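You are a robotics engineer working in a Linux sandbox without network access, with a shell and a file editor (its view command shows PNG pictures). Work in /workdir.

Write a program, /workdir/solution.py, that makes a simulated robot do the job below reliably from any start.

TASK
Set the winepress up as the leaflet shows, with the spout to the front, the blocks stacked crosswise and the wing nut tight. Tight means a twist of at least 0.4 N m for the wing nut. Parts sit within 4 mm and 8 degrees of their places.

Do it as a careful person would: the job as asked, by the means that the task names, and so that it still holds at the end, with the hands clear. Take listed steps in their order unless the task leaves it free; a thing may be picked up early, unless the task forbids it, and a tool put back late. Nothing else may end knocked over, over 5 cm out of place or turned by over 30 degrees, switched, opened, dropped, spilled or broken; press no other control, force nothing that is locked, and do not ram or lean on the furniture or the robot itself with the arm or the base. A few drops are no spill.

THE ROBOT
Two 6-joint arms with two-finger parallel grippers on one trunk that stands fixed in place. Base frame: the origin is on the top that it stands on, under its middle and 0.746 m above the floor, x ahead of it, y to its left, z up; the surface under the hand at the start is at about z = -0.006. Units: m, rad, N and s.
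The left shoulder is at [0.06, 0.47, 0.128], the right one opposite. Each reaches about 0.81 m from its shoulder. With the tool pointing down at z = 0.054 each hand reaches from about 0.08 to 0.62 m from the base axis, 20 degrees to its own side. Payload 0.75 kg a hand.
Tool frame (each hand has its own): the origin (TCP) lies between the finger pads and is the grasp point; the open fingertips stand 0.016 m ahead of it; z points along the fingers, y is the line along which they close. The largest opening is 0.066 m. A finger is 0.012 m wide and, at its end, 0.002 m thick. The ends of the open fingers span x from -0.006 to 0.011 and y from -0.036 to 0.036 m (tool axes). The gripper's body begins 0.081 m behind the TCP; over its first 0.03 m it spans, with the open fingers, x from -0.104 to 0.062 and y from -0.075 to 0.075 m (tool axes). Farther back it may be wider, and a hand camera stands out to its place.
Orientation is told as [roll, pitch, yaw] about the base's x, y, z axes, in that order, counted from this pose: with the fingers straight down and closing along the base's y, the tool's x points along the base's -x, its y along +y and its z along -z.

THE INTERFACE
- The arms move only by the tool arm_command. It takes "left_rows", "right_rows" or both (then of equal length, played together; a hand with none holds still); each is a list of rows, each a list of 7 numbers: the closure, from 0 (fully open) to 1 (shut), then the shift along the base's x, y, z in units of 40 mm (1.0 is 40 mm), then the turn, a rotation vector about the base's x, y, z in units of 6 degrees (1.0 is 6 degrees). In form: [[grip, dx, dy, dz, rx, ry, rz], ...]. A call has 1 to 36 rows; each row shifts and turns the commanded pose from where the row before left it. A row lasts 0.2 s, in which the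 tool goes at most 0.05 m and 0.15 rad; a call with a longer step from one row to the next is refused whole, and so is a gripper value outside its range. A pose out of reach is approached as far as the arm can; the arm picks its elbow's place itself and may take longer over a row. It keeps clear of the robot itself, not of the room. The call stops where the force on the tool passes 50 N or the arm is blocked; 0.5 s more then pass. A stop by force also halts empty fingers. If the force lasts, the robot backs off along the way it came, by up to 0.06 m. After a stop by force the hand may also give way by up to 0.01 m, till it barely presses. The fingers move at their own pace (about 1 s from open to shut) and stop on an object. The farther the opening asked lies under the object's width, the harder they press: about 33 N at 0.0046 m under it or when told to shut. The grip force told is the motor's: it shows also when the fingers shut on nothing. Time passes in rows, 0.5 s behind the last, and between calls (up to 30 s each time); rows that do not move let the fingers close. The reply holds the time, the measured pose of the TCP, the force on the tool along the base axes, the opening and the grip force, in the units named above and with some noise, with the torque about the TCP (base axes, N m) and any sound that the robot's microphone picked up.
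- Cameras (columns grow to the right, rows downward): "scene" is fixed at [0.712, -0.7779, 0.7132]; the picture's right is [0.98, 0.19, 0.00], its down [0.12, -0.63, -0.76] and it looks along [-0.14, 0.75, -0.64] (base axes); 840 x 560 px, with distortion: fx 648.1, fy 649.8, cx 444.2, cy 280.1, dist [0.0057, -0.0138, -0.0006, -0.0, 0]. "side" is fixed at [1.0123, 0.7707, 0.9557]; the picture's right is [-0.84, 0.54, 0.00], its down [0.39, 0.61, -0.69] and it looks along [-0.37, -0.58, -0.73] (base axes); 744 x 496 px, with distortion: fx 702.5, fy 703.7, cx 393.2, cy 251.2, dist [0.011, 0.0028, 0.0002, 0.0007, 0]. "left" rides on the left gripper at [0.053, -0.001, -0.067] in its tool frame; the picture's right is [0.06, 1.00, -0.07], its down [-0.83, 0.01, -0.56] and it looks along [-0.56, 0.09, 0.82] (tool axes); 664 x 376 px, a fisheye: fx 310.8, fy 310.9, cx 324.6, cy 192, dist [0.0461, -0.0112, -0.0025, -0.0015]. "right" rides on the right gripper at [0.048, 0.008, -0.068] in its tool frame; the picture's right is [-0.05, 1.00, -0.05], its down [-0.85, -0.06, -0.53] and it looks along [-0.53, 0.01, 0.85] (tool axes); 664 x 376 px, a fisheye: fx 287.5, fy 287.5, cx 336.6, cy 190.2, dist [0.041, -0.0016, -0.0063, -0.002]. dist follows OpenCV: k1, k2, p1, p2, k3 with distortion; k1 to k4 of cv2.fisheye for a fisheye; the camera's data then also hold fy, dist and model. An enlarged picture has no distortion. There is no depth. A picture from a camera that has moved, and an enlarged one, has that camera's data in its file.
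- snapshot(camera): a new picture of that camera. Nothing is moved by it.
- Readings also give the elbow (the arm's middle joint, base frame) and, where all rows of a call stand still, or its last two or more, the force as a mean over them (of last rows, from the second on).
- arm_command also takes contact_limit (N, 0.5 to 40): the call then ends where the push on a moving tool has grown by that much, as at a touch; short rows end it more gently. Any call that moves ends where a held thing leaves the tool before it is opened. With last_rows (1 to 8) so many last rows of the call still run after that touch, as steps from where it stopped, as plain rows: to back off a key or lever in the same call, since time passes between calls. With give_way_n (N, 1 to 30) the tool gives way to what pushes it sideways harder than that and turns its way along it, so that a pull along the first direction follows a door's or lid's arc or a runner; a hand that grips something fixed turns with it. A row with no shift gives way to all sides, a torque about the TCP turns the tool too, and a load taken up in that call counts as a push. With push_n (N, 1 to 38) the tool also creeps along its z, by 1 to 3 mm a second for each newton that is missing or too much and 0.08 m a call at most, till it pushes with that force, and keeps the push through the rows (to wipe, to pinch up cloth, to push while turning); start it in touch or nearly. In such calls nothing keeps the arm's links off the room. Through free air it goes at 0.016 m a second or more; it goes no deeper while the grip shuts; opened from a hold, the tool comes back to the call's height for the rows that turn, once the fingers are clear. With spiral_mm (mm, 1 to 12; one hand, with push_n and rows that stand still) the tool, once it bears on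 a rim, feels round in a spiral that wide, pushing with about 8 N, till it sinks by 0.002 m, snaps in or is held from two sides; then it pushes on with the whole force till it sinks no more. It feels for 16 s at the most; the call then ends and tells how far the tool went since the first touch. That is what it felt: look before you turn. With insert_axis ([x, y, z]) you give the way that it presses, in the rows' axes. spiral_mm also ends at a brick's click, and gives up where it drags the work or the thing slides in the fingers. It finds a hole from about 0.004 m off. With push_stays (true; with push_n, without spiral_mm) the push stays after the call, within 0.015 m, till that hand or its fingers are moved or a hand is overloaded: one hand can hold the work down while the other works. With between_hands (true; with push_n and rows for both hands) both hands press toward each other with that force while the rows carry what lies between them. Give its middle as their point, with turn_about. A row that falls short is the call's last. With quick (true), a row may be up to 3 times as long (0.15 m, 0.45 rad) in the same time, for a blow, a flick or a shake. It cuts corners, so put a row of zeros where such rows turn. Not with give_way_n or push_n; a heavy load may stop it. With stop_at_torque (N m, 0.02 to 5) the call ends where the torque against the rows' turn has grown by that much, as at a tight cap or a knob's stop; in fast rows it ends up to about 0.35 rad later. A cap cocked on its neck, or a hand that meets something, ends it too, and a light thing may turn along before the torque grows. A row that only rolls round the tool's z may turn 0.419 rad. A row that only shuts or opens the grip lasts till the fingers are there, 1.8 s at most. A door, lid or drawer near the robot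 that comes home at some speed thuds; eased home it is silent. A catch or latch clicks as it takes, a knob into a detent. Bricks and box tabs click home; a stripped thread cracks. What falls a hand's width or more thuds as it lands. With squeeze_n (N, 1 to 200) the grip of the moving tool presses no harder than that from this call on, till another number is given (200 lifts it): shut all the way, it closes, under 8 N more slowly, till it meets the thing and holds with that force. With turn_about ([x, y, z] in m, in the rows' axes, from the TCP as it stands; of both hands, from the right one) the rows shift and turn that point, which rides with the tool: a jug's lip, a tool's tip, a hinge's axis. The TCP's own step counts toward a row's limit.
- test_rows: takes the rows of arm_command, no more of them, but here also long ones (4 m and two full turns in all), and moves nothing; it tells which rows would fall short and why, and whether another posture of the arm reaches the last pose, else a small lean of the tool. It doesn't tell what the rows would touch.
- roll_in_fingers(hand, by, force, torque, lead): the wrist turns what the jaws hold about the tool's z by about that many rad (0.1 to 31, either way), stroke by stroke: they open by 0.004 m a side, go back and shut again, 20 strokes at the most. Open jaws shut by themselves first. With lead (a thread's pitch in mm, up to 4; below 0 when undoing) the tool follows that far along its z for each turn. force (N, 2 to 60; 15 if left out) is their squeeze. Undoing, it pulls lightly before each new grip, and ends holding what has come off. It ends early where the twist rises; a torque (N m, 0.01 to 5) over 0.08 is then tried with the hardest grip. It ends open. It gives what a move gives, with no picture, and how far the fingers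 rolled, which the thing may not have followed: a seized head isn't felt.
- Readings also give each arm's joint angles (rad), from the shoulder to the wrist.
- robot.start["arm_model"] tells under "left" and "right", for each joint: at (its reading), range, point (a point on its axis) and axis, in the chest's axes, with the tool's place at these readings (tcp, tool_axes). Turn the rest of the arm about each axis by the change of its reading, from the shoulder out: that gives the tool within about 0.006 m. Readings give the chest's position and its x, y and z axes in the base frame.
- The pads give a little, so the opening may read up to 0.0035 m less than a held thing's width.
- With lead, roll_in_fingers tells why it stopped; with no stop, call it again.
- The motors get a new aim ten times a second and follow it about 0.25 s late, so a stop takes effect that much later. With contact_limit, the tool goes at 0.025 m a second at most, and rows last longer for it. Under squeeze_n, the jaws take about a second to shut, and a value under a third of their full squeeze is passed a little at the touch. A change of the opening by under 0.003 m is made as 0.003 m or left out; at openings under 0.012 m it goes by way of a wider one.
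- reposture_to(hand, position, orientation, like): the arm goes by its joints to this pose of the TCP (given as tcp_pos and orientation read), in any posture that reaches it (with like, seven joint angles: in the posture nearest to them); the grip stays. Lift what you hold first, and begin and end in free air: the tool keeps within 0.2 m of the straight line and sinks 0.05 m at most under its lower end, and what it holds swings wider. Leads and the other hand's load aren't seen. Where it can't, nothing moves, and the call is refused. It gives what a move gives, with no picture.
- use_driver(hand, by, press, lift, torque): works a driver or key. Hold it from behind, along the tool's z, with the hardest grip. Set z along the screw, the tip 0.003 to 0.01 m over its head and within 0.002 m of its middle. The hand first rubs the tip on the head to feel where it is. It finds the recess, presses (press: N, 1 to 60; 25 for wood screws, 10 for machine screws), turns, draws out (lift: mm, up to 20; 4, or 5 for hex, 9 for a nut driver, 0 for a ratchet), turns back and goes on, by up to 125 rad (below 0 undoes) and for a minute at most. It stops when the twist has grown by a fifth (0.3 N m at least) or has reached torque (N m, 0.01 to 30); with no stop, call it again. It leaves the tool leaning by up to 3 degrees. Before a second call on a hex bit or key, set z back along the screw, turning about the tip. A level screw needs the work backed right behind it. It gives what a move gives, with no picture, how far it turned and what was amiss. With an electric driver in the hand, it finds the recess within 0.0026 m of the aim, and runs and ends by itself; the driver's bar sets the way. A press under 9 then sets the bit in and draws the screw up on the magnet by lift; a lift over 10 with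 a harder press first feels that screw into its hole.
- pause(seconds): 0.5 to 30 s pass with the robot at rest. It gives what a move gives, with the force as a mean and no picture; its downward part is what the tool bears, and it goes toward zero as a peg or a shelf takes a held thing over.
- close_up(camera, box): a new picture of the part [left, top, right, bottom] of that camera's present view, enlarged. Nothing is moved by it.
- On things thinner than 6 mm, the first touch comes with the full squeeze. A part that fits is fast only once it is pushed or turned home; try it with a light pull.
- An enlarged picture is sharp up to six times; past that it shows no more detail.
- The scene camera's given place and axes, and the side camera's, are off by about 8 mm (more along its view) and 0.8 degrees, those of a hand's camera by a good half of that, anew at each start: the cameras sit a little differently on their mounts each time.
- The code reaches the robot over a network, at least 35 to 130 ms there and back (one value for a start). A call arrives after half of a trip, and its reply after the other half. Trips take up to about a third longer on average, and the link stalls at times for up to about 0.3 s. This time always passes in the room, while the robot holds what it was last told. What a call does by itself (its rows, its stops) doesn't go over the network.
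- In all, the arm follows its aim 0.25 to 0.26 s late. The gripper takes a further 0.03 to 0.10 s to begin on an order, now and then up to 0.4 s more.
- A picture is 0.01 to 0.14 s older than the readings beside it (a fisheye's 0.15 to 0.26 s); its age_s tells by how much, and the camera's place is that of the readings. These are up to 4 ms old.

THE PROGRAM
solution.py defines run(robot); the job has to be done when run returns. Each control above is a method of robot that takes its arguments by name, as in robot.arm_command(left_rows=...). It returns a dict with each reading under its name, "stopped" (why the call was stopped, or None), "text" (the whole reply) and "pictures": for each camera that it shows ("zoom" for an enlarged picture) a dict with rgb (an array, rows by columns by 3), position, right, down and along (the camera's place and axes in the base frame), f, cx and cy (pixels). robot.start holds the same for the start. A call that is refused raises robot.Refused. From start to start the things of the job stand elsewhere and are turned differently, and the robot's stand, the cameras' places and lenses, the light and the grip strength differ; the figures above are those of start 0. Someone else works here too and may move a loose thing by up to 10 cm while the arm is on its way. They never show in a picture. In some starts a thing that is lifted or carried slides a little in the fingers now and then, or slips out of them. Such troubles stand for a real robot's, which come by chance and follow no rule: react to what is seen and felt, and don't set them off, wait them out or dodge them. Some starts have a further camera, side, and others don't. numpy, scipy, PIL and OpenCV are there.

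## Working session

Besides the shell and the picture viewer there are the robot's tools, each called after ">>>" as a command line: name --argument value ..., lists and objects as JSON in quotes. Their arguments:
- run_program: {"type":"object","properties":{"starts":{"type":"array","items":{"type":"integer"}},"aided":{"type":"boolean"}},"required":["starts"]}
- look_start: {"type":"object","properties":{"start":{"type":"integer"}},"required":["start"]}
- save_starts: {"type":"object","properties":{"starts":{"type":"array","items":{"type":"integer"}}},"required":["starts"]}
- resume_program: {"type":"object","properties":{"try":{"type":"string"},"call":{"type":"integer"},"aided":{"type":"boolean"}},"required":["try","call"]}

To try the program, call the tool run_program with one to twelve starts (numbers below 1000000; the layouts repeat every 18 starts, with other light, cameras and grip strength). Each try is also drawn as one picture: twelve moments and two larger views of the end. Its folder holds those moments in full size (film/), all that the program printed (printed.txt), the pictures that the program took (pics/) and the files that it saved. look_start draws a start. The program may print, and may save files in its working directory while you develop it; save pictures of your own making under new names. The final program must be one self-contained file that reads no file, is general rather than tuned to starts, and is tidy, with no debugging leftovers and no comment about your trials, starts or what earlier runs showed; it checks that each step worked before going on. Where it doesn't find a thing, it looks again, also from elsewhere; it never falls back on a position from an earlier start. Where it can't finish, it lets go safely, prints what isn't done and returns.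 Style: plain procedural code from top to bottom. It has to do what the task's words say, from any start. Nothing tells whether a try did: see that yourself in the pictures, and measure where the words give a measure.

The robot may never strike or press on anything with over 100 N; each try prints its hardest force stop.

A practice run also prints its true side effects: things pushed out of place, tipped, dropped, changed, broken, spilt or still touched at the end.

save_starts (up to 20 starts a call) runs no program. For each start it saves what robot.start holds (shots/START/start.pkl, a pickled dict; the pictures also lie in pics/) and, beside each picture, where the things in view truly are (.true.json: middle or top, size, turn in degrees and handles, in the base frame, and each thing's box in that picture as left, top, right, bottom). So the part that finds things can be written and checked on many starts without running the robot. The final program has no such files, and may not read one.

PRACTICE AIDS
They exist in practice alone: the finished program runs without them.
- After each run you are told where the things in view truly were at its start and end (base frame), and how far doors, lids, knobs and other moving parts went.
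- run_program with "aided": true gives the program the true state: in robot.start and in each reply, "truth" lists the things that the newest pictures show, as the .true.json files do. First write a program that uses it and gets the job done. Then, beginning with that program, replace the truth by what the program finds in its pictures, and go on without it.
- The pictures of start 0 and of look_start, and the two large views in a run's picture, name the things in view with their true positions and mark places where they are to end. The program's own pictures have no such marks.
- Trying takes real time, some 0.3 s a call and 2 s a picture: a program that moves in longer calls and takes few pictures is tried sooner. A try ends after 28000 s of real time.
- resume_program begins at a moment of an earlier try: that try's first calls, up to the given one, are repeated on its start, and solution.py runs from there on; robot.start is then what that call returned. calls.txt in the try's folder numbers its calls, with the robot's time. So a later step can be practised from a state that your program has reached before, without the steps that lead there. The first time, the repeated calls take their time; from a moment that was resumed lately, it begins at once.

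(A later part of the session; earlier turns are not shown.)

```bash
cd /workdir && cat src/h_nut.py src/z_run.py
```

```text
# ---------------------------------------------------------------- the stand and the nut

FINGERTIP = np.array([0.003, 0, 0.011])
PITCH = 0.0017 / (2 * np.pi)
WING_LEAD = 17 * DEG
TIGHT = 0.4


def easiest_grip(name, motions):
    """The hand and grip that follow the longest run of these motions of a thing, and the length of that run."""
    level, costs = grips(name)
    tools, tree, found = place(name) @ level, obstacles(name), []
    for hand in HANDS:
        along = strain(joints_for(hand, motions[:, None] @ tools))
        runs = np.isfinite(along).cumprod(0).sum(0) * np.isfinite(strain(joints_for(hand, backed_off(tools))))
        usable = np.flatnonzero(runs > 1)
        if len(usable):
            total = costs[usable] + along[0, usable] + grip_crowding(name, place(name), hand, tools[usable], 0, tree) + 8 * (1 - runs[usable] / len(motions)) ** 2
            found.append((total.min(), hand, level[usable[total.argmin()]], runs[usable[total.argmin()]]))
    if not found:
        raise Trouble(f"the {name} is out of reach")
    return min(found)[1:]


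def wanted_shift():
    """How to slide the stand over the board so that both arms reach over its spindle, the one with the basket best."""
    shifts = np.array([(x, y, 0) for x in np.linspace(-0.12, 0.12, 25) for y in np.linspace(-0.12, 0.12, 25) if np.hypot(x, y) < 0.125])
    poses, tree = frame(shifts) @ place("stand"), obstacles("stand")
    near, far = [norm((poses[:, :3, 3] - shoulder)[:, :2]) for shoulder in sorted(SHOULDER.values(), key=lambda at: norm(at - middle_of("basket")))]
    cost = 2 * np.maximum(near - 0.58, 0) + np.maximum(far - 0.625, 0) + 0.3 * norm(shifts) + 0.015 * (norm(shifts) > 0.001)
    outline = np.vstack([skin("stand")[:300], swept((0.085, 0.05), np.arange(0, 6.3, 0.15))])
    free = np.min([tree.query(apply(frame(shifts * part) @ place("stand"), outline), distance_upper_bound=0.05)[0].min(1) for part in (0.5, 1)], 0)
    feet = apply(poses, swept((0.095 * scale(), 0), np.array([90, 210, 330]) * DEG))
    return shifts[(cost + 3 * np.maximum(0.03 - free, 0) + ~over_board(feet, 0.012).all(1)).argmin()]


def draw_stand_near():
    shift = wanted_shift()
    if norm(shift) > 0.001 and not state["seats"]:
        hand, grip, _ = easiest_grip("stand", frame(np.linspace(0, 1, 4)[:, None] * shift))
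        stand_by(other(hand), [raised(place("stand") @ grip, height) for height in (0, 0.1)])
        grasp("stand", hand, grip)
        before = tool(hand)
        glide(hand, frame(shift) @ before, 0.005)
        state["belief"]["stand"] = nudged(place("stand"), difference(tool(hand), before) * [1, 1, 0, 0, 0, 1])
        release(hand, "stand")
        loosen(["stand"], 0.004 * SLID)
        loosen(known(("board", "stand", *PARTS)), [0.003, 0.003, 0, 0, 0, 0.004])
        if not sees("stand", hand, other(hand), "scene"):
            raise Trouble("the stand is not where it was drawn to")


def cranking(stance, angles, height=0.0):
    """Tool poses that put the shut fingertips on the circle of the nut's wings, at these azimuths.

    A stance is the azimuth that the fingers point to, their tilt, and how much more they tilt on the far side.
    """
    (azimuth, tilt, more), angles = stance, np.array(angles)
    tips = place("nut")[:3, 3] + swept((0.035 * scale(), 0.026 * scale() + height), angles)
    return frame(tips) @ pointing(azimuth, tilt + more * np.cos(angles - azimuth)) @ frame(-FINGERTIP)


def crank_choices(hand, angles):
    """The cost, the hand and the stance for each way of leading the fingertips through these azimuths."""
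    tree, choices = obstacles("nut"), []
    for tilt, more in ((25, 0), (33, 0), (41, 0), (48, 0), (46, 6), (50, 6), (53, 6), (56, 7), (59, 7)):
        stance = bearing(hand, place("nut")[:3, 3]), tilt * DEG, more * DEG
        joints = joints_for(hand, cranking(stance, angles))
        if np.isfinite(strain(joints, 0.5)).all():
            choices.append(((strain(joints, 0.5) + 3 * crowding(hand, joints, 0, tree)).max() + (tilt + more) / 40, hand, stance))
    return choices


def ready_to_crank(hand, stance, angles):
    """Brings the shut fingertips over the first of these azimuths."""
    stand_by(other(hand), cranking(stance, angles))
    open_to(hand, FULL_OPENING)
    travel(hand, backed_off(cranking(stance, angles)[0]))
    find_again("nut", hand)
    open_to(hand, 0)


def crank(hand, stance, start, end):
    """Leads the fingertips round from one azimuth to another, and a little way back."""
    angles = np.linspace(start, end, int(abs(end - start) / (9 * DEG)) + 2)[1:]
    drive(hand, joints_for(hand, cranking(stance, [*angles, *(end + np.sign(start - end) * np.arange(5, 30, 5) * DEG)])))


def step_over(hand, stance, angle):
    """Lifts the fingertips over the wings and sets them down at this azimuth."""
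    above = cranking(stance, [angle], 0.028)[0]
    corners = joints_for(hand, np.array([lifted(hand, tool(hand), above[2, 3] - tool(hand)[2, 3]), above]))
    drive(hand, route(hand, [read_joints(hand), *corners], 0.012))
    settle(hand, cranking(stance, [angle])[0], 0.004, 0.003)


def points_nut():
    """Pushes the lying nut round until a wing points at the nearer shoulder. Tells whether there was a need and a way."""
    hand = min(HANDS, key=lambda hand: norm(place("nut")[:3, 3] - SHOULDER[hand]))
    near = bearing(hand, place("nut")[:3, 3]) + np.pi
    off = wrapped(heading(place("nut")) - near, np.pi)
    ways = []
    for turning in (off, off - np.sign(off) * np.pi):
        angles = near + np.sign(turning) * np.linspace(abs(turning) + 42 * DEG, WING_LEAD, 8)
        ways += [(cost + abs(turning), stance, angles, turning) for cost, _, stance in crank_choices(hand, angles) if cost < 6]
    if abs(off) < 25 * DEG or not ways:
        return False
    _, stance, angles, turning = min(ways, key=lambda way: way[0])
    ready_to_crank(hand, stance, angles)
    step_over(hand, stance, angles[0])
    crank(hand, stance, angles[0], angles[-1])
    glide(hand, backed_off(tool(hand)))
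    state["belief"]["nut"] = place("nut") @ about(Z, -turning)
    loosen(["nut"], [0.005, 0.005, 0, 0, 0, 0.2])
    find_again("nut", hand)
    return True


def nut_gap():
    return (inverse(place("plate")) @ place("nut"))[2, 3] - 0.023 * scale()


def follow_nut(turned, *cameras):
    """Finds the nut's wings after it was turned clockwise by so much at the most. Gives how far it did turn."""
    before, turns = place("nut"), np.arange(max(turned - 150 * DEG, -6 * DEG), turned + 24 * DEG, 6 * DEG)
    poses = nudged(before, -turns[:, None] * [0, 0, PITCH, 0, 0, 1])
    for view in filter(None, (picture(camera, middle_of("nut"), 0.09) for camera in 2 * cameras)):
        best = np.argmax([agreement(view, "nut", pose, 0.002) for pose in poses])
        state["belief"]["nut"] = poses[best]
        loosen(["nut"], [0.0002, 0.0002, 0.0001, 0.004, 0.004, 0.1])
        loosen(stack(), [0.0007, 0.0007, 0, 0.002, 0.002, 0.01])
        if learn(view).get("nut", 0) >= GOOD_MATCH:
            return turns[best] + wrapped(heading(poses[best]) - heading(place("nut")))
    raise Trouble("the nut does not show on the spindle")


def screw_down():
    """Spins the nut down to the plate. The fingertips only push its wings outward, since pulling would hook them."""
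    far = {hand: bearing(hand, place("nut")[:3, 3]) for hand in HANDS}
    arc = np.linspace(250, 15, 8) * DEG
    choices = [choice for hand in HANDS for choice in crank_choices(hand, far[hand] + arc)]
    if not choices:
        raise Trouble("the nut is out of reach")
    _, hand, stance = min(choices, key=lambda choice: choice[0])
    ready_to_crank(hand, stance, far[hand] + arc)
    tip = -np.inf
    for _ in range(50):
        wing = far[hand] + 20 * DEG + (heading(place("nut")) - far[hand] - 20 * DEG) % np.pi
        if wing > tip:
            tip = wing + WING_LEAD + 28 * DEG
            step_over(hand, stance, tip)
        stroke = min(max((nut_gap() - 0.0004) / PITCH, 30 * DEG), wing - far[hand] + 5 * DEG)
        crank(hand, stance, tip, wing + WING_LEAD - stroke)
        tip = wing + WING_LEAD - stroke + 25 * DEG
        if follow_nut(stroke, other(hand), "scene") < 10 * DEG:
            break
    glide(hand, backed_off(tool(hand)))
    sees("nut", hand, other(hand), "scene")


def twist_on(hand, onward):
    """The clockwise torque that the hand gives beyond the joints' friction, while they turn this way."""
    backward, forward = torque_bounds(hand, read_joints(hand))
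    return (motor_torques(hand) - np.where(onward > 0, forward, backward)) @ onward


def tighten():
    """Twists the nut by its hub until the whole press begins to turn along, and checks the torque that this takes."""
    for _ in range(4):
        pivot = frame(place("nut")[:3, 3])
        motions = pivot @ about(Z, -5 * DEG * np.arange(14)) @ inverse(pivot)
        hand, grip, run = easiest_grip("nut", motions)
        stand_by(other(hand), motions[:run] @ place("nut") @ grip)
        grasp("nut", hand, grip)
        path, before, twists = joints_for(hand, motions[:run] @ tool(hand)), heading(place("stand")), []
        for last, joints in zip(path, path[1:]):
            drive(hand, np.linspace(last, joints, 3)[1:])
            twists.append(twist_on(hand, (joints - last) / (5 * DEG)))
            loosen(stack(), [0.001, 0.001, 0, 0.003, 0.003, 0.04])
            learn(picture(other(hand)))
            if wrapped(before - heading(place("stand"))) > 4 * DEG:
                break
        release(hand, "nut")
        follow_nut(5 * DEG * len(twists), other(hand), "scene")
        if wrapped(before - heading(place("stand"))) > 3 * DEG and max(twists[-3:]) > 1.5 * TIGHT:
            return
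    raise Trouble("the nut does not take the torque that makes it tight")


# ---------------------------------------------------------------- the job

# For each round of looking: how far ahead and how far to its own side each hand goes.
OVERVIEWS = (((0.39, 0.17), (0.39, 0.42)), ((0.42, 0.29), (0.41, 0.54)), ((0.35, 0.1), (0.33, 0.35)))
JOB = {"pan": "the pan", "basket": "the basket", "moon": "the half moons", "lower": "the lower blocks",
       "upper": "the upper blocks", "plate": "the plate", "nut": "the wing nut"}


def overviews(spots):
    """Pictures of the board from above, taken by the free hands."""
    views = []
    for hand in HANDS:
        for ahead, aside in spots:
            pose = frame((ahead, np.sign(SHOULDER[hand][1]) * aside, 0.28)) @ pointing(0, 4 * DEG)
            if not held(hand) and arms_apart(hand, joints_for(hand, pose)[None], read_joints(other(hand))) > 0.05:
                travel(hand, pose)
                open_to(hand, FULL_OPENING)
                views.append(picture(hand))
    return views


def find_things(near, far):
    """Finds what is missing. The things that show best from far serve to tell where the near pictures were taken."""
    present, first = state["reply"], not known(["stand"])
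    for what in ("stand", "basket", "pan", "block") if first else ():
        discover(what, far, 0.55)
    for view in near:
        note(view["reply"])
        learn(view)
    for name in known(PARTS) if first else ():
        del state["belief"][name]
    for what in SEARCHES:
        discover(what, near + far, SURE_MATCH)
    note(present)


def survey():
    """Looks over the table, from other places each round, until all things are found."""
    for spots in OVERVIEWS:
        if len(known()) == len(THINGS):
            return
        near = overviews(spots)
        far = list(filter(None, [picture("scene", np.array([0.5, aside, 0.02]), 0.22) for aside in (-0.3, 0, 0.3)]))
        find_things(near, far)
        if known(["stand"]) and len(known(THINGS[:2])) < 2:
            views = [picture("scene")] + near
            for hand in HANDS:
                stand_by(hand, [tool(other(hand))])
                views.append(picture(hand))
            present = state["reply"]
            find_board(views[1:] + far)
            find_leaflet(views)
            note(present)
    for name in THINGS[2::-1]:
        if not known([name]):
            raise Trouble(f"the {name} is not to be found")


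def find_front():
    """Turns the stand's axes so that the FRONT label lies along -y. Where two gaps have no label, it is in the third."""
    seen = [np.full(3, np.nan)]
    for swing in (0, 15, 30):
        for hand in HANDS:
            stand_by(hand, [tool(other(hand))], swing * DEG)
        for view in filter(None, [picture(camera, middle_of("stand"), 0.1) for camera in (*HANDS, "scene")]):
            seen += [paleness(view)] if learn(view).get("stand", 0) >= GOOD_MATCH else []
        check_places(HANDS[0])
        pale = np.ma.median(np.ma.masked_invalid(seen), 0).filled(1.35)
        if pale.max() - np.median(pale) > 0.12:
            state["belief"]["stand"] = place("stand") @ about(Z, pale.argmax() * 120 * DEG)
            return
    raise Trouble("the stand's front does not show")


def let_fall(name):
    """Supposes that a part which has left the fingers lies on whatever was below it."""
    hand_over(name, None)
    tree = obstacles(name, "stand")
    while clearance(apply(place(name), skin(name)), tree, 0.003).min() > 0.0015:
        state["belief"][name] = raised(place(name), -0.0015)
    loosen([name], JUMP, middle_of(name))


def recover():
    """After a mishap: frees the hands, and finds what is no longer where it was."""
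    for hand in HANDS:
        name = held(hand)
        if name and holds(hand, name):
            continue
        if name:
            let_fall(name)
        if state["closure"][hand] == 1:
            open_to(hand, reading(hand, "finger_gap") + 0.012)
        if least_room(hand, read_joints(hand)[None], FULL_OPENING, obstacles())[0] < 0.006:
            glide(hand, backed_off(tool(hand)))
        if name and not sees(name, hand, other(hand), "scene"):
            del state["belief"][name]
    survey()


def attempt(step, *arguments):
    """Does a step. After a mishap it puts things in order and tries again, a few times."""
    for count in range(7):
        try:
            if count:
                recover()
            return step(*arguments)
        except (Trouble, state["robot"].Refused) as trouble:
            reason = str(trouble)
            print(f"Mishap: {reason}.")
    raise Trouble(reason)


def set_aside(hand):
    """Puts the held part down on a free spot of the board."""
    name = held(hand)
    if name:
        offset = difference(place(name), place("stand"))
        if norm(offset[:2]) < 0.008 and offset[2] < SPINDLE_TOP and kind(name) != "moon":
            glide(hand, raised(tool(hand), SPINDLE_TOP + 0.01 - offset[2]), 0.006)
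        poses = free_poses(name, obstacles(name))
        joints = joints_for(hand, holding(hand, poses))
        usable = np.flatnonzero(np.isfinite(strain(joints, 0.5)))
        if len(usable) == 0:
            raise Trouble(f"there is no free spot for the {kind(name)}")
        costs = strain(joints[usable], 0.5) + crowding(hand, joints[usable], opening_for(name), obstacles(name))
        put_down(hand, poses[usable[costs.argmin()]])


def withdraw():
    for hand in HANDS:
        set_aside(hand)
        if known(["stand"]):
            stand_by(hand, [tool(other(hand))])


def left_undone(tight):
    """Looks at the press once more. Gives what is not as the leaflet shows."""
    if state["seats"]:
        for name in state["seats"]:
            loosen([name], 0.001 * SLID)
        sees("stand", *HANDS, "scene")
    seats = {name: (step, goal) for name, (step, goal) in state["seats"].items() if name == "nut" or sits(name, goal, 0.004, 8 * DEG)}
    state["seats"] = seats
    return [f"{what} in place" for step, what in JOB.items() if vacant(step)] + ([] if tight else ["the wing nut tight"])


def run(robot):
    begin(robot)
    for hand in HANDS:
        fit(prepared(state["lenses"][hand], hand), fingers(hand))
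    tight = False
    try:
        attempt(survey)
        attempt(find_front)
        attempt(draw_stand_near)
        for step in JOB:
            attempt(fill, step)
        attempt(screw_down)
        attempt(tighten)
        tight = True
    except Trouble as trouble:
        print(f"Giving up: {trouble}.")
    try:
        attempt(withdraw)
    except Trouble as trouble:
        print(f"The hands are not clear: {trouble}.")
    undone = left_undone(tight)
    print(f"Not done: {', '.join(undone)}." if undone else "The winepress is set up and its wing nut is tight.")
```

```bash
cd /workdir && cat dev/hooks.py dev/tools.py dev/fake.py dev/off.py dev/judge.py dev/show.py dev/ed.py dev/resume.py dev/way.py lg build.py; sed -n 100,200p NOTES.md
```

```text
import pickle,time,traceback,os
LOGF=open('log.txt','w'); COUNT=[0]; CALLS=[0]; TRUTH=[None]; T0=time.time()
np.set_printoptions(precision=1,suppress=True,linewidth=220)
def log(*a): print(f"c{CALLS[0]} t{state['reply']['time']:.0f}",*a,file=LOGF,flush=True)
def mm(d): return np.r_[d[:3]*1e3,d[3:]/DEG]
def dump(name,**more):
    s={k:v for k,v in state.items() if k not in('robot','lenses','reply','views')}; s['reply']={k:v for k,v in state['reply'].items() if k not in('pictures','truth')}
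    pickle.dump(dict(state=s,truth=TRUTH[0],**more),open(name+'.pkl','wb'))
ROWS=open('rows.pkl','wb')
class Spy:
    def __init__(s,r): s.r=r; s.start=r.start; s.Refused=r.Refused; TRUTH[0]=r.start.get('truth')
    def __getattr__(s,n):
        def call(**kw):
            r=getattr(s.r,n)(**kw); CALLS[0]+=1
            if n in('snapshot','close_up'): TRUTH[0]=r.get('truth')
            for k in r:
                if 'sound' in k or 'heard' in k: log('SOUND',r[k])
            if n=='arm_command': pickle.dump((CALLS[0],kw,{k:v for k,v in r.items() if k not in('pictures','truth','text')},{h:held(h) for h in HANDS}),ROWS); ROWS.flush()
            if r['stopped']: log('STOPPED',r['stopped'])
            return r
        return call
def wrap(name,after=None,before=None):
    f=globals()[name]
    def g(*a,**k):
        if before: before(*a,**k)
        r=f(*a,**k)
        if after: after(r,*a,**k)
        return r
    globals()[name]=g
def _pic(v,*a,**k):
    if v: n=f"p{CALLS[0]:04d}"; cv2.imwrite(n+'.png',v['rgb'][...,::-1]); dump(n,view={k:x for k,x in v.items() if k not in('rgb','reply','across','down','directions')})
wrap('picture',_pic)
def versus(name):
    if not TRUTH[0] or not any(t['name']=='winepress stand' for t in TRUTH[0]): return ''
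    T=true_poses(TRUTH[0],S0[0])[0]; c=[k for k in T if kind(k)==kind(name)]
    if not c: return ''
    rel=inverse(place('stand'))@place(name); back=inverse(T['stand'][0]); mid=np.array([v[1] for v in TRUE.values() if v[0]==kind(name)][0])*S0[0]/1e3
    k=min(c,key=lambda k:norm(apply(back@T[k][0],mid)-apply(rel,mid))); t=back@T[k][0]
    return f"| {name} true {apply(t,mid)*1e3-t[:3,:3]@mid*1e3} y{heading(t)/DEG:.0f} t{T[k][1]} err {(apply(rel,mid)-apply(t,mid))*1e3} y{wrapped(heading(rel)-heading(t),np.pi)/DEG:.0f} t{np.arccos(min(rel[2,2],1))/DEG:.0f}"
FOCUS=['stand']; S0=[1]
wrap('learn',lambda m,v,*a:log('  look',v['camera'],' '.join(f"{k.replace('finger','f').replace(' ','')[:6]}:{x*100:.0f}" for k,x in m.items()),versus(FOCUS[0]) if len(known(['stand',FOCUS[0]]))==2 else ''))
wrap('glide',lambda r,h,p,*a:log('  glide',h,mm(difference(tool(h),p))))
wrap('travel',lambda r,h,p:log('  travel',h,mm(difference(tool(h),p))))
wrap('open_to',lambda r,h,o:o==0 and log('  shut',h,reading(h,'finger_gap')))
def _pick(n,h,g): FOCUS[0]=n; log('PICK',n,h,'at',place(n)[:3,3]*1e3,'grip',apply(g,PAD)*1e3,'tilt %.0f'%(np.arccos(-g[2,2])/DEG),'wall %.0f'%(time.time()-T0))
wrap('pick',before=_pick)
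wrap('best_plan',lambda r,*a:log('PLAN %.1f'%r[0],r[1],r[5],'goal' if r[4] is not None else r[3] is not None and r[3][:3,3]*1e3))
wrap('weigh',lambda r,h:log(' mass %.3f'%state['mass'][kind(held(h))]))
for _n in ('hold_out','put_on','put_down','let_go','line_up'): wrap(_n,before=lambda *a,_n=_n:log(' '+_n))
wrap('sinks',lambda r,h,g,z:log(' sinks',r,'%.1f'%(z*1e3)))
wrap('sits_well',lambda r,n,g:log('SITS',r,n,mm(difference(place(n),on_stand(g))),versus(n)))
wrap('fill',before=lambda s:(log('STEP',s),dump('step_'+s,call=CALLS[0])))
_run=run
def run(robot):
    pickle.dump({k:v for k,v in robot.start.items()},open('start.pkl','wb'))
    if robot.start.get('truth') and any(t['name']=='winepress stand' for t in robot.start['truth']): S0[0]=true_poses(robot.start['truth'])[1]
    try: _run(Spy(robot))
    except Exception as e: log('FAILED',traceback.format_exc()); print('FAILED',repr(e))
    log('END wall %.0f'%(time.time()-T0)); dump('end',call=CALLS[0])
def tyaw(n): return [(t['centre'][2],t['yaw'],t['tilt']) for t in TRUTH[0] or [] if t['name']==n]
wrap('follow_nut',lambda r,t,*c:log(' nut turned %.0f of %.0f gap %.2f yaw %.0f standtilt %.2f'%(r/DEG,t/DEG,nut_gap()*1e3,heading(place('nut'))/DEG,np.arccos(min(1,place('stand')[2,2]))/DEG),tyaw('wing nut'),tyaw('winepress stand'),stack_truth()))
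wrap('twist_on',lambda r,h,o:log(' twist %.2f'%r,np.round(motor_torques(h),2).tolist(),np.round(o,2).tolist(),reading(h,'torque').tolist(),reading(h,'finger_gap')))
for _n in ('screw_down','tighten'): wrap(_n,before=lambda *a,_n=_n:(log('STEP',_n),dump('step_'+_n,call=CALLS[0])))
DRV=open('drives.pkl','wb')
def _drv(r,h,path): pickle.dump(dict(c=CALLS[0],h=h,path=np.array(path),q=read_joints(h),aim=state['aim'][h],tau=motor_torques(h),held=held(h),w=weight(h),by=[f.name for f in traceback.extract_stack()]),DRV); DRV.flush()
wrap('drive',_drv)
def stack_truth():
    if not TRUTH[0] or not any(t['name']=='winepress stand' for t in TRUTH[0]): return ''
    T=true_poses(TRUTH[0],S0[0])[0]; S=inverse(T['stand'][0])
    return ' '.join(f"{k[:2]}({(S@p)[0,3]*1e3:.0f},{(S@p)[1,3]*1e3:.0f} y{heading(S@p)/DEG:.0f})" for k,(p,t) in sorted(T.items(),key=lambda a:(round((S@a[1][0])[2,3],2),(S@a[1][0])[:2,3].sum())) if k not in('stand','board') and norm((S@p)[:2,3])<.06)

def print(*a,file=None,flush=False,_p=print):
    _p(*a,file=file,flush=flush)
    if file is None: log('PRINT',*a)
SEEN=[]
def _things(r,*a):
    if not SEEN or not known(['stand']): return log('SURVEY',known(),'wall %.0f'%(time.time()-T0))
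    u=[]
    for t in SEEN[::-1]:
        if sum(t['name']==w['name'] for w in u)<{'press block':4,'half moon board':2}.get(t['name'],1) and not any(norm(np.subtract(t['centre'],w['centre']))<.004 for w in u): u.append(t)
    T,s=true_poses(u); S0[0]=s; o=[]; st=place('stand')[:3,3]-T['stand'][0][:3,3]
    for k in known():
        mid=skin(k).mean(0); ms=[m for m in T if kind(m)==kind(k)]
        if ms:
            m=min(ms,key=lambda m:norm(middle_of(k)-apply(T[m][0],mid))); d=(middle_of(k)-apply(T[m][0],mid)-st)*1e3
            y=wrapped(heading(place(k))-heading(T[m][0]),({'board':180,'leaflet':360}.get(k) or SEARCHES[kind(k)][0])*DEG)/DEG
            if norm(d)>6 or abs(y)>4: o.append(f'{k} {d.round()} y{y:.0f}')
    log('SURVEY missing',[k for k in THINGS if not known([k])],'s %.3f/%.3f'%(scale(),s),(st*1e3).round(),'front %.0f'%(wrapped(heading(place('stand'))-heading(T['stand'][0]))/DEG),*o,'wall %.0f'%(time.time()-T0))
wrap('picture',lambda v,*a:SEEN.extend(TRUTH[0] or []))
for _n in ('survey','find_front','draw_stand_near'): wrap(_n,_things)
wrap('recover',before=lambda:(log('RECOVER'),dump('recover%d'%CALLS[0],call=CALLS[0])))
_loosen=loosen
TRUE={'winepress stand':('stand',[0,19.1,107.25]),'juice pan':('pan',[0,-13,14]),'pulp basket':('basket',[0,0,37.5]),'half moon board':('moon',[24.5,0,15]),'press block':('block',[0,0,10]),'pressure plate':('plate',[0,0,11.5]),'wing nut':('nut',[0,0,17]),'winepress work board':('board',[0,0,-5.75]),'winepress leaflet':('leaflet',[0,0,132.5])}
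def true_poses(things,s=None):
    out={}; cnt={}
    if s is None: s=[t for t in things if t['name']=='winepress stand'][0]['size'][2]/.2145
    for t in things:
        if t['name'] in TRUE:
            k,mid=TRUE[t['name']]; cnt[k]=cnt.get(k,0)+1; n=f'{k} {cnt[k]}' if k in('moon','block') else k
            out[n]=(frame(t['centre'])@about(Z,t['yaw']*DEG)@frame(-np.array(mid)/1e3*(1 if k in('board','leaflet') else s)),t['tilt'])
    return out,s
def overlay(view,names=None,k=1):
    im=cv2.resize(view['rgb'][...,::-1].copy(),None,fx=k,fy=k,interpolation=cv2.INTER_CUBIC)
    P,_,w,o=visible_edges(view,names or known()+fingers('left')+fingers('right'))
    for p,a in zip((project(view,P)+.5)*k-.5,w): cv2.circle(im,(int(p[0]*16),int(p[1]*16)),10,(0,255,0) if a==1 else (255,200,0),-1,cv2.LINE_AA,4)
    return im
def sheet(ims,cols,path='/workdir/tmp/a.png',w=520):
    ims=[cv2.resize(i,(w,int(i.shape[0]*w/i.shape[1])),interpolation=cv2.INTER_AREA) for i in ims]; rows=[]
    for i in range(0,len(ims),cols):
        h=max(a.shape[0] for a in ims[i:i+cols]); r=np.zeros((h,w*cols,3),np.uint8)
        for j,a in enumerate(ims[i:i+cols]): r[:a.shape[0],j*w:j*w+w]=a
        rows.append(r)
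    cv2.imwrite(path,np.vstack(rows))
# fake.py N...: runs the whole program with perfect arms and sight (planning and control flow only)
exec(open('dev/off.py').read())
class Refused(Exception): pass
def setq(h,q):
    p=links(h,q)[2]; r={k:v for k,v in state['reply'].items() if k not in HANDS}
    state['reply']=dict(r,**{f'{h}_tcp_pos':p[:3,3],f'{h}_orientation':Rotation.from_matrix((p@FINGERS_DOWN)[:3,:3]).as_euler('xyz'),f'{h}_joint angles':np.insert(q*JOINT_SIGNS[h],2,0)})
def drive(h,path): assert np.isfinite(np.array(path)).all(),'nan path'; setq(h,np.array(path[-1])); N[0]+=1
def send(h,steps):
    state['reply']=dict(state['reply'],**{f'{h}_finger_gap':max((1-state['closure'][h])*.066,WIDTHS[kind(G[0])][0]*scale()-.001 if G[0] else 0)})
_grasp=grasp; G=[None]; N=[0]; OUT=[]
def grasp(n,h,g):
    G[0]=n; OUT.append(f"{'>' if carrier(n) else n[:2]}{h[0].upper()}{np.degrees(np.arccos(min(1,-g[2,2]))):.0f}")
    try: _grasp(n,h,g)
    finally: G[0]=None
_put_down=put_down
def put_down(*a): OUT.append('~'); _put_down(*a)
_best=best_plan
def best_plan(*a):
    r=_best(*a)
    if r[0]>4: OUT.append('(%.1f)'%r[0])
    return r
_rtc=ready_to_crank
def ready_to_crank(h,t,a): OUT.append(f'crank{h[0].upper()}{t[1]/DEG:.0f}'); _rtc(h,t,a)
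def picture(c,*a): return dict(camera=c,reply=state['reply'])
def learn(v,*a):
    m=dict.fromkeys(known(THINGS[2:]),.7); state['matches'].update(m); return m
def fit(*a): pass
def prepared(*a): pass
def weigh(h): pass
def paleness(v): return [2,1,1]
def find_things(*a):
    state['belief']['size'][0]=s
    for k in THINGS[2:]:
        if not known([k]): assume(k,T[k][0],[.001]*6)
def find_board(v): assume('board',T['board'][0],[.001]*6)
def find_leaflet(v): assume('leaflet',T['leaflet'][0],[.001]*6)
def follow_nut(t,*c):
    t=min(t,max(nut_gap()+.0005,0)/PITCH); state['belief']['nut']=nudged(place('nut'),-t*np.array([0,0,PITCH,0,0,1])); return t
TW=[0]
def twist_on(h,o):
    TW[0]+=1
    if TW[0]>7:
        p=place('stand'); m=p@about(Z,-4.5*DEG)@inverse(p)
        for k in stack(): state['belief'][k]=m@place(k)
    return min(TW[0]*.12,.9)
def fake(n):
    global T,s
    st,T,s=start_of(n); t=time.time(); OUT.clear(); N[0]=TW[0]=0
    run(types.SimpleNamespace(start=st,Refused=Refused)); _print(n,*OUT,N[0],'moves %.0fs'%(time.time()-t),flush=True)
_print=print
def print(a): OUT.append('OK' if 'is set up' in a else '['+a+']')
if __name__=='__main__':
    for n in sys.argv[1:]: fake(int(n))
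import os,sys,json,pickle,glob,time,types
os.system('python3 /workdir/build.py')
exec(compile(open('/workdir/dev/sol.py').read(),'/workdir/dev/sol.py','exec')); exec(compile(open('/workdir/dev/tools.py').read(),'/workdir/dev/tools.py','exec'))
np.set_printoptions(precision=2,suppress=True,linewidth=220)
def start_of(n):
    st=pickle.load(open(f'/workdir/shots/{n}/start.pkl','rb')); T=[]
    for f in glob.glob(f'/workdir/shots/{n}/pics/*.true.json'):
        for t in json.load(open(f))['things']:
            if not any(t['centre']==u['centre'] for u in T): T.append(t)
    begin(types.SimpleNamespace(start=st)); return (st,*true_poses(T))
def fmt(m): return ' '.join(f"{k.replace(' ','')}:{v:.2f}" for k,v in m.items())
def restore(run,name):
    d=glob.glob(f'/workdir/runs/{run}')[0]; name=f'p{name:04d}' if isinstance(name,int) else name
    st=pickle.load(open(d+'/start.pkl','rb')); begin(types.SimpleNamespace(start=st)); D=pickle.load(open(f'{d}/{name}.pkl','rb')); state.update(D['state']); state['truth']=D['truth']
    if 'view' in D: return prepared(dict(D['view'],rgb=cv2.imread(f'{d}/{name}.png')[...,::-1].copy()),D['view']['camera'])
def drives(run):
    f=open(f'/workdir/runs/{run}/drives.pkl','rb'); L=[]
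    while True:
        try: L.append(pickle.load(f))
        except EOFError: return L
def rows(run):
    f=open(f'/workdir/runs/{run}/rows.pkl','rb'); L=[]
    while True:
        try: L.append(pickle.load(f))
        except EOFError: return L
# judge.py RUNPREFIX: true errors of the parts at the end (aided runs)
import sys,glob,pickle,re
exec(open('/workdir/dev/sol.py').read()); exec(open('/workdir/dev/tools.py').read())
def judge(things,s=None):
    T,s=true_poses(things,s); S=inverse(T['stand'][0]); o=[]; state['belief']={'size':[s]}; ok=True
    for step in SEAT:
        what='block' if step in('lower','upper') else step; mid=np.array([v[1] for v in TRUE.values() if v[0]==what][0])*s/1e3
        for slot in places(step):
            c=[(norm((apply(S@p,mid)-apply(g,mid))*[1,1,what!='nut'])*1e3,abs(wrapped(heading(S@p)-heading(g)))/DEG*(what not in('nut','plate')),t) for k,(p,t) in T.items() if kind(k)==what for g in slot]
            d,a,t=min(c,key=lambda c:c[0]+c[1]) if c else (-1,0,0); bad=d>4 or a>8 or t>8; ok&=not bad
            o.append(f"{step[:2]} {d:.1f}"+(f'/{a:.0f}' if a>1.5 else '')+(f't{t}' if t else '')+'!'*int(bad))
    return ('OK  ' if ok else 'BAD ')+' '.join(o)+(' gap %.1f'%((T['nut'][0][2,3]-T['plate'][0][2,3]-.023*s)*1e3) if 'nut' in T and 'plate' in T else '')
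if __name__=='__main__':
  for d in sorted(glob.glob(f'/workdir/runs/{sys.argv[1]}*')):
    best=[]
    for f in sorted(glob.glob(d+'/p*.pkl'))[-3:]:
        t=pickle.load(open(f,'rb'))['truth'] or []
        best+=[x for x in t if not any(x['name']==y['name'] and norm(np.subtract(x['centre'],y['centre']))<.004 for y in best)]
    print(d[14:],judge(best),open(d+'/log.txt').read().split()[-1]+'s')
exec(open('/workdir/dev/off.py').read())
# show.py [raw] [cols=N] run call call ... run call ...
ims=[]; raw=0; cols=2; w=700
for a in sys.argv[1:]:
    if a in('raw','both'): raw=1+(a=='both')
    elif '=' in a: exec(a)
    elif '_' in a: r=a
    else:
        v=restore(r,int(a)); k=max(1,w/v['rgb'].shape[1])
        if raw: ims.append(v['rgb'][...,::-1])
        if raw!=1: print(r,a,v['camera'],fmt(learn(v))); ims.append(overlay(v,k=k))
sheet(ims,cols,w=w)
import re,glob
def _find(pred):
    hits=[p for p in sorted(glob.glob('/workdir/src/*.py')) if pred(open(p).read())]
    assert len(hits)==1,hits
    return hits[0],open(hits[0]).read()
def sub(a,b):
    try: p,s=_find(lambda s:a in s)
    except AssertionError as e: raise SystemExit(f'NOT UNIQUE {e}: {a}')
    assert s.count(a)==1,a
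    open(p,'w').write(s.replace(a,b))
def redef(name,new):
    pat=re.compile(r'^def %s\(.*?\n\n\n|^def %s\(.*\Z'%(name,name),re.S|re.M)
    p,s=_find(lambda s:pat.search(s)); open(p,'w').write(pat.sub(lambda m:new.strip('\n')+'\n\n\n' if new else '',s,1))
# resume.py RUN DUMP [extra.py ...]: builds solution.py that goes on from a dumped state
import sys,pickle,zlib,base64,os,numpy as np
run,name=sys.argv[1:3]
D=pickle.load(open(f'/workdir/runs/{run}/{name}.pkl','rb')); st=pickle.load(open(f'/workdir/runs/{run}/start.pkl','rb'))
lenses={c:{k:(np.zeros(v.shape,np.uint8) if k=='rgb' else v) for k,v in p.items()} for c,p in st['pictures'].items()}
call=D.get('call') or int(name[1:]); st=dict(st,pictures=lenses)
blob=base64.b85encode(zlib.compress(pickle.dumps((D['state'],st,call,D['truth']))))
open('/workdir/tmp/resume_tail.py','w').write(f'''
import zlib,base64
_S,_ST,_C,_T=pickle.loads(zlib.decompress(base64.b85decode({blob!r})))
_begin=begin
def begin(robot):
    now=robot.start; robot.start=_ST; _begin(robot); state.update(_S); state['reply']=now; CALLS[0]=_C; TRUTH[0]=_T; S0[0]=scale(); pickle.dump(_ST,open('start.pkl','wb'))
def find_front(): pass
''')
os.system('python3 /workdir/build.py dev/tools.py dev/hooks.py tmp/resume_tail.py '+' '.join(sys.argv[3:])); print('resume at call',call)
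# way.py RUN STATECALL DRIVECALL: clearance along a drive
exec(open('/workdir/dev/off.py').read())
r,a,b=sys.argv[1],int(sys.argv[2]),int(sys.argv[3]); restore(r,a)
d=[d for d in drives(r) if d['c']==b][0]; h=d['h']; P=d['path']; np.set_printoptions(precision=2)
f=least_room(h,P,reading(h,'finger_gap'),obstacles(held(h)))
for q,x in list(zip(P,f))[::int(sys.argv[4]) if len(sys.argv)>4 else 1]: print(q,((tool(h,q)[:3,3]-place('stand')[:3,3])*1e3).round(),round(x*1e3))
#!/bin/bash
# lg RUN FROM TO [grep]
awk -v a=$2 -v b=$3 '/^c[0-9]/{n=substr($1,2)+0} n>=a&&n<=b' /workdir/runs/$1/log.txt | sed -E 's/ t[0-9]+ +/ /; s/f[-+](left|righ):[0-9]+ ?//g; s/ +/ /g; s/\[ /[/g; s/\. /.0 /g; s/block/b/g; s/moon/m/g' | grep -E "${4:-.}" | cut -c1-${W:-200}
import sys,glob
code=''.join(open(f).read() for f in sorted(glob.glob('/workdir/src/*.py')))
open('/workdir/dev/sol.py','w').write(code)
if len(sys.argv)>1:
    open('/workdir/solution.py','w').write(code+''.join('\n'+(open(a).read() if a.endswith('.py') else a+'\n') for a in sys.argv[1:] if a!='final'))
```

```bash
cd /workdir && for r in 20 23 27 28 30 31 33 34; do echo "== $r"; W=130 ./lg 024_start$r 0 2000 'PRINT|RECOVER|STOPPED|SOUND|FAILED|STEP|END|SITS False' | tr '\n' ';' | cut -c1-1500; echo; done
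```

```text
== 20
c35 STEP pan;c94 STEP basket;c130 STEP m;c258 STEP lower;c324 STEP upper;c413 STEP plate;c450 STEP nut;c493 STEP screw_down;c577 STEP tighten;c618 PRINT The winepress is set up and its wing nut is tight.;c618 END wall 2536;

== 23
c21 STEP pan;c68 STEP basket;c108 STEP m;c216 STEP lower;c282 STEP upper;c390 STEP plate;c425 STEP nut;c462 STEP screw_down;c548 STEP tighten;c592 PRINT The winepress is set up and its wing nut is tight.;c592 END wall 2573;

== 27
c36 STEP pan;c82 STEP basket;c147 STEP m;c238 STEP lower;c275 PRINT Mishap: the b is not where it was.;c275 RECOVER;c286 STEP lower;c323 STEP upper;c458 STEP plate;c494 STEP nut;c527 STEP screw_down;c609 STEP tighten;c691 PRINT The winepress is set up and its wing nut is tight.;c691 END wall 2894;

== 28
c34 STEP pan;c101 STEP basket;c144 STEP m;c297 SITS False m 1 [-1.4 3.1 0.1 -0.5 -0.1 -1.8] | m 1 true [3.4 1.5 92.7] y-3 t0 err [0.0 -0.1 0.8] y1 t1;c332 STEP lower;c396 STEP upper;c468 STEP plate;c508 STEP nut;c583 STEP screw_down;c657 STEP tighten;c717 PRINT The winepress is set up and its wing nut is tight.;c717 END wall 2791;

== 30
c35 STEP pan;c77 STEP basket;c235 STOPPED stopped in row 6 (left hand): the held thing left the tool; the commanded pose is now the measured one;c235 PRINT Mishap: the left arm stopped: stopped in row 6 (left hand): the held thing left the tool; the commanded pose is now the;c235 RECOVER;c239 STEP basket;c294 STEP m;c433 STEP lower;c535 STEP upper;c603 STEP plate;c635 STEP nut;c650 PRINT Mishap: the nut is not where it was.;c650 RECOVER;c663 STEP nut;c699 STEP screw_down;c787 STEP tighten;c851 PRINT The winepress is set up and its wing nut is tight.;c851 END wall 3245;

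== 31
c35 STEP pan;c91 STEP basket;c132 STEP m;c228 STEP lower;c291 STEP upper;c399 STEP plate;c435 STEP nut;c471 STEP screw_down;c553 STEP tighten;c647 PRINT The winepress is set up and its wing nut is tight.;c647 END wall 2683;

== 33
c34 STEP pan;c103 STEP basket;c108 PRINT Mishap: the basket is not where it was.;c108 RECOVER;c119 STEP basket;c162 STEP m;c293 STEP lower;c361 STEP upper;c443 STEP plate;c480 STEP nut;c500 PRINT Mishap: the nut is not where it was.;c500 RECOVER;c511 STEP nut;c550 STEP screw_down;c628 STEP tighten;c691 PRINT The winepress is set up and its wing nut is tight.;c691 END wall 2671;

== 34
c35 STEP pan;c86 STEP basket;c131 STEP m;c239 SITS False m 1 [0.7 1.7 -0.1 -0.2 -0.1 -3.1] | m 1 true [1.1 0.1 91.2] y12 t0 err [1.2 -6.5 -0.5] y-15 t0;c278 STEP lower;c330 PRINT Mishap: out of the left arm's reach.;c330 RECOVER;c330 STEP lower;c330 PRINT Mishap: no free way for the left arm.;c330 RECOVER;c330 STEP lower;c375 STEP upper;c489 SITS False b 2 [-0.3 -3.4 -4.3 1.5 14.1 -3.5] | b 2 true [20.5 3.1 135.9] y-75 t12 err [-2.7 -5.9 -1.9] y-19 t14;c518 SITS False b 2 [1.8 -0.5 -2.9 2.1 11.8 0.7] | b 2 true [20.1 1.8 135.9] y-75 t12 err [1.0 -5.6 -0.4] y-14 t12;c545 SITS False b 2 [1.2 1.0 -2.7 2.1 12.0 0.9] | b 2 true [21.9 2.7 135.9] y-75 t12 err [0.6 -5.6 -0.2] y-14 t12;c577 SITS False b 2 [1.4 1.0 -2.8 2.2 12.0 0.9] | b 2 true [21.9 2.7 135.9] y-75 t12 err [0.7 -5.8 -0.3] y-14 t12;c605 SITS False b 2 [1.4 0.0 -2.8 2.2 11.9 1.0 ] | b 2 true [21.0 2.2 135.9] y-75 t12 err [0.5 -5.6 -0.4] y-14 t12;c635 SITS False b 2 [-0.1 -0.1 -3.1 1.8 12.4 0.4] | b 2 true [21.9 2.7 135.9] y-76 t12 err [-0.7 -4.7 -0.6] y-14 t13;c668 SITS False b 2 [-0.6 -3.3 -4.9 1.6 14.2 -2.9] | b 2 true [21.9 2.7 135.9] y-76 t12 err [-3.9 -5.3 -2.5] y-17 t14;c697 SITS False b 2 [-0.4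 -1.5 -2.6 2.5 12.3 0.9] | b 2 true [18.7 2.2 135.9] y-76 t13 err [0.9 -4.3 -0.1] y-13 t13;c728 SITS False b 2 [2.1 -0.4 -2.9 2.5 11.9 0.6] | b 2 true [20.6 0.9 135.9] y-76 t12 err [0.7 -5.0 -0.4] y-13 t12;c728 PRINT Mishap: the upper does not come to sit in its place.;c728 RECOVER;c728 STEP upper;c757 SITS False b 2 [-7.1 
```

```bash
cd /workdir && W=170 ./lg 024_start30 77 240 'PLAN|PICK|put_|hold_|line_up|sinks|PRINT|mass|STOPPED' | head -70
```

```text
c77 PLAN 5.9 left basket [349.8 0.1 260.0 ]
c80 PICK basket left at [451.5 171.4 6.6] grip [24.6 -42.6 65.0 ] tilt 52 wall 541
c87 mass 0.367
c88 PLAN 7.9 left basket [453.3 176.1 7.0 ]
c88 put_down
c98 PLAN 5.1 left basket [349.7 0.1 260.0 ]
c98 PICK basket left at [454.8 176.2 6.8] grip [34.8 -34.8 65.1] tilt 52 wall 596
c107 mass 0.300
c108 PLAN 7.7 left basket [458.1 173.1 6.6]
c108 put_down
c120 PLAN 4.4 left basket goal
c120 PICK basket left at [458.4 172.4 6.8] grip [34.8 -34.8 65.1] tilt 52 wall 671
c129 mass 0.300
c133 PLAN 6.1 left basket [455.5 169.3 6.6]
c133 put_down
c143 PLAN 3.5 left basket goal
c143 PICK basket left at [455.0 169.0 6.8] grip [34.8 -34.8 65.1] tilt 52 wall 745
c151 mass 0.300
c155 PLAN 6.1 left basket [454.5 165.3 6.6]
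c155 put_down
c165 PLAN 3.5 left basket goal
c165 PICK basket left at [454.5 164.7 6.7] grip [34.8 -34.8 65.1] tilt 52 wall 802
c174 mass 0.300
c178 PLAN 7.5 left basket [454.9 161.1 6.5]
c178 put_down
c188 PLAN 4.9 left basket [350.3 -0.1 260.0 ]
c188 PICK basket left at [453.5 159.4 6.5] grip [-34.8 34.8 65.2] tilt 52 wall 861
c196 mass 0.300
c197 PLAN 7.5 left basket [457.3 155.3 6.6]
c197 put_down
c207 PLAN 4.9 left basket [350.3 -0.1 260.0 ]
c207 PICK basket left at [456.2 154.7 6.7] grip [-34.8 34.8 65.2] tilt 52 wall 914
c215 mass 0.300
c216 PLAN 7.5 left basket [459.7 151.1 6.5]
c216 put_down
c227 PLAN 4.9 left basket [350.3 -0.1 260.0 ]
c227 PICK basket left at [460.8 151.1 6.7] grip [-34.9 34.9 65.2] tilt 52 wall 971
c235 STOPPED stopped in row 6 (left hand): the held thing left the tool; the commanded pose is now the measured one
c235 PRINT Mishap: the left arm stopped: stopped in row 6 (left hand): the held thing left the tool; the commanded pose is now the measured one.
c239 PLAN 5.3 left basket [350.3 0.0 260.0 ]
c239 PICK basket left at [463.1 147.6 6.6] grip [-12.8 47.6 65.2] tilt 52 wall 1002
```

```bash
cd /workdir && W=220 ./lg 024_start33 103 121 ; W=220 ./lg 024_start33 494 513 | grep -v 'glide\|travel'; W=220 ./lg 024_start27 270 288| grep -v 'glide\|travel'
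```

```text
c103 look scene stand:76 pan:63 basket:78 nut:67 | pan true [-0.2 -0.8 32.9] y-0 t0 err [-0.4 -0.2 0.3] y-1 t0
c103 SITS True pan [1.0 -0.5 0.0 0.0 0.0 -0.5] | pan true [-0.2 -0.8 32.9] y-0 t0 err [-0.4 -0.2 0.3] y-1 t0
c103 STEP basket
c103 PLAN 0.6 left basket goal
c103 PICK basket left at [397.6 251.7 5.3] grip [-13.0 48.4 66.3] tilt 45 wall 643
c105 travel left [-1.4 1.3 1.9 1.5 -0.3 -0.3]
c106 look left stand:53 pan:53 basket:13 b2:52 b3:70 b4:79 plate:64 nut:58 | basket true [286.0 22.7 -0.0 ] y96 t0 err [-93.4 36.5 0.1] y-1 t0
c107 look left stand:52 pan:51 basket:13 b2:51 b3:68 b4:78 plate:65 nut:58 | basket true [286.0 22.7 -0.0 ] y96 t0 err [-93.4 36.5 0.1] y-1 t0
c108 look scene stand:65 pan:65 basket:5 b1:85 b3:87 b4:90 plate:64 | basket true [286.0 22.7 -0.0 ] y96 t0 err [-93.4 36.6 0.0 ] y-1 t0
c108 PRINT Mishap: the basket is not where it was.
c108 RECOVER
c109 travel left [1.1 -4.0 -0.9 -0.1 0.2 0.8]
c111 travel left [0.9 -1.7 3.8 -0.7 -0.1 -0.3]
c113 travel right [-0.5 0.1 -0.1 -0.7 0.1 0.4]
c115 travel right [0.1 0.0 4.9 0.5 -0.2 -0.5]
c119 look left stand:56 pan:37 b1:62 b2:21 b3:76 b4:77 plate:62 
c119 look left stand:63 pan:51 b1:45 b2:75 b3:70 b4:74 plate:64 
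c119 look right stand:62 pan:57 m1:74 m2:74 b1:73 b2:77 b3:73 b4:64 nut:66 
c119 look right stand:64 pan:64 m1:74 m2:57 b4:56 
c119 SURVEY missing [] s 0.975/0.974 [-3.0 1.0 -4.] front 0 wall 694
c119 STEP basket
c119 PLAN 0.6 left basket goal
c120 travel right [-0.2 1.8 -6.7 0.1 0.6 0.0 ]
c121 look right stand:59 pan:53 basket:63 b1:68 b2:73 b3:74 b4:71 plate:53 nut:66 | basket true [286.0 22.7 -0.0 ] y96 t0 err [-0.7 -1.1 0.2] y0 t0
c121 PICK basket left at [428.5 347.5 5.3] grip [-13.0 48.4 66.3] tilt 45 wall 708
c495 look right pan:63 basket:60 nut:40 stand:63 | plate true [0.7 0.5 160.3] y-162 t0 err [-0.8 -0.6 0.7] y-63 t0
c495 PLAN 5.7 right nut [350.0 0.3 260.0 ]
c495 PICK nut right at [651.0 -40.6 4.6] grip [-34.2 0.0 24.4] tilt 45 wall 1836
c498 look right stand:69 pan:68 basket:58 nut:28 | nut true [-118.4 -169.6 -0.1] y141 t0 err [-0.5 -0.7 -0.3] y-24 t0
c499 look right stand:69 pan:69 basket:59 nut:28 | nut true [-118.4 -169.6 -0.1] y141 t0 err [-0.6 -0.6 -0.3] y-24 t0
c500 look scene pan:52 basket:68 m2:37 b2:68 b4:55 plate:71 nut:32 stand:71 | nut true [-118.4 -169.6 -0.1] y141 t0 err [-0.6 -0.8 -0.3] y-24 t0
c500 PRINT Mishap: the nut is not where it was.
c500 RECOVER
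c511 look left stand:59 pan:43 basket:57 m1:31 m2:33 b1:46 b2:59 b3:49 b4:51 plate:56 
c511 look left stand:60 pan:49 basket:39 m1:36 b1:48 
c511 look right stand:72 pan:53 basket:62 m1:37 m2:40 b1:62 b2:51 b3:54 b4:64 plate:72 
c511 look right stand:64 pan:64 basket:59 b3:40 
c511 SURVEY missing [] s 0.978/0.974 [-2.0 2.0 -5.] front 0 wall 1872
c511 STEP nut
c511 PLAN 2.2 right nut goal
c513 look left stand:65 pan:51 basket:37 m1:40 m2:31 b1:47 b2:40 b3:50 b4:49 plate:65 | nut true [-118.4 -169.6 -0.1] y141 t0 err [-1.1 0.1 -0.2] y0 t1
c513 PICK nut right at [650.3 -41.7 4.6] grip [-34.2 -0.0 24.4] tilt 61 wall 1881
c270 look scene stand:72 pan:72 basket:68 m1:56 m2:49 b3:74 nut:66 | b 3 true [-0.3 -21.3 121.3] y-179 t0 err [0.1 -0.4 0.5] y-1 t1
c270 SITS True b 3 [0.5 -0.1 0.3 0.2 -0.9 0.4] | b 3 true [-0.3 -21.3 121.3] y-179 t0 err [0.1 -0.4 0.5] y-1 t1
c270 PLAN 1.2 left b 2 goal
c270 PICK b 2 left at [530.2 293.3 9.5] grip [21.4 0.0 11.2] tilt 52 wall 1185
c273 look left stand:56 pan:56 b1:79 b2:25 b4:78 nut:41 | b 2 true [336.9 -99.1 0.3] y40 t0 err [-30.6 -54.4 0.0 ] y-0 t2
c274 look left stand:56 pan:56 b1:79 b2:6 b4:78 nut:41 | b 2 true [340.3 -92.7 0.3] y40 t0 err [-34.1 -60.9 0.0 ] y-0 t2
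c275 look scene b1:85 b2:11 b4:81 | b 2 true [340.3 -92.7 0.3] y40 t0 err [-34.0 -60.9 0.0 ] y-0 t2
c275 PRINT Mishap: the b is not where it was.
c275 RECOVER
c286 look left stand:64 pan:52 basket:56 m1:46 m2:55 b1:80 b3:59 b4:75 nut:60 
c286 look left stand:71 pan:71 basket:53 b1:72 b4:77 nut:54 
c286 look right stand:65 pan:46 basket:65 m1:47 m2:55 b1:50 b4:57 nut:62 
c286 look right stand:58 pan:58 basket:48 
c286 SURVEY missing [] s 0.972/0.970 [-4.0 1.0 1.] front 0 wall 1229
c286 STEP lower
c286 PLAN 1.3 left b 2 goal
c288 look right stand:52 pan:50 basket:52 m1:46 m2:47 b1:74 b2:46 b3:47 nut:58 | b 2 true [340.3 -92.7 0.3] y40 t0 err [-0.9 -1.0 -0.3] y-0 t1
c288 PICK b 2 left at [464.6 312.9 9.3] grip [21.4 0.0 11.2] tilt 45 wall 1239
```

```bash
cd /workdir && export OMP_NUM_THREADS=1 OPENBLAS_NUM_THREADS=1 && cp -r src tmp/src_bak2 && (python3 dev/fake.py $(seq 0 17) > tmp/fake_all.txt 2>&1 &) ; sleep 3; cat tmp/t11.py; cat tmp/t7.py; W=170 ./lg 024_start30 239 294 'PLAN|PICK|put_|hold_|line_up|sinks|PRINT|mass|STOPPED'
```

```text
exec(open('dev/det.py').read())
V,T,s=load('024_start28',[2,4,6,8,9,10,11])
for hand in HANDS: fit(prepared(state['lenses'][hand],hand),fingers(hand))
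_b=best_turned
def best_turned(name,pose,views):
    r=_b(name,pose,views)
    if name=='pan':
        period, stride, _ = SEARCHES[name]; a=np.arange(0, period, stride / 2); poses=pose@about(Z,a*DEG); tot=[]
        for v in views: note(v['reply']); tot.append([agreement(v,name,p,.002) for p in poses])
        tot=np.array(tot); tot=(tot-np.median(tot,1)[:,None])*1e3; e=np.array([miss('pan',p,T)[0][3] for p in poses]); o=np.argsort(-tot.sum(0))[:4]
        print(len(views),((pose[:3,3]-T['pan'][0][:3,3])*1e3).round(),e[o].round(),tot.sum(0)[o].round(),'true',tot[:,np.abs(e).argmin()].round(),'best',tot[:,o[0]].round())
    return r
note(V[-1]['reply']); find_things(V[:4],V[4:]); print(miss('pan',place('pan'),T))
exec(open('dev/det.py').read())
for n in sys.argv[1:]:
    V,T,s=load(f'021_start{n}',[2,4,6,8,10,11,12,9,14,17,15,18,19]); t=time.time()
    def picture(c,*a):
        v=V.pop(0); assert v['camera']==c; note(v['reply']); return v
    def travel(*a): pass
    def stand_by(h,*a):
        if len(V)>3: note(V[0]['reply']); learn(V[0])
    for hand in HANDS: fit(prepared(state['lenses'][hand],hand),fingers(hand))
    survey(); find_front()
    st=miss('stand',place('stand'),T)[0]; o=[]
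    for k in known():
        d,tl=miss(k,place(k),T); d=d-st
        if norm(d[:3])>5 or abs(d[3])>3: o.append(f'{k} {d.round()}')
    print(n,f'{time.time()-t:.0f}s','missing',[k for k in THINGS if not known([k])],st.round(),'front %.0f'%(wrapped(heading(place('stand'))-heading(T['stand'][0]))/DEG),*o,flush=True)
c239 PLAN 5.3 left basket [350.3 0.0 260.0 ]
c239 PICK basket left at [463.1 147.6 6.6] grip [-12.8 47.6 65.2] tilt 52 wall 1002
c247 mass 0.300
c248 PLAN 6.2 left basket [350.3 0.0 260.0 ]
c248 hold_out
c252 PLAN 2.0 right basket goal
c252 PICK basket right at [357.5 -11.3 263.9] grip [42.7 24.6 65.2] tilt 52 wall 1044
c263 PLAN 0.5 right basket goal
c266 put_on
c270 line_up
c278 sinks True 156.2
c281 sinks True 105.2
c284 sinks True 54.1
c287 sinks True 3.0
c294 PLAN 6.4 right m 1 [371.3 0.4 260.0 ]
c294 PICK m 1 right at [654.4 -239.2 6.9] grip [24.0 21.1 20.6] tilt 52 wall 1168
```

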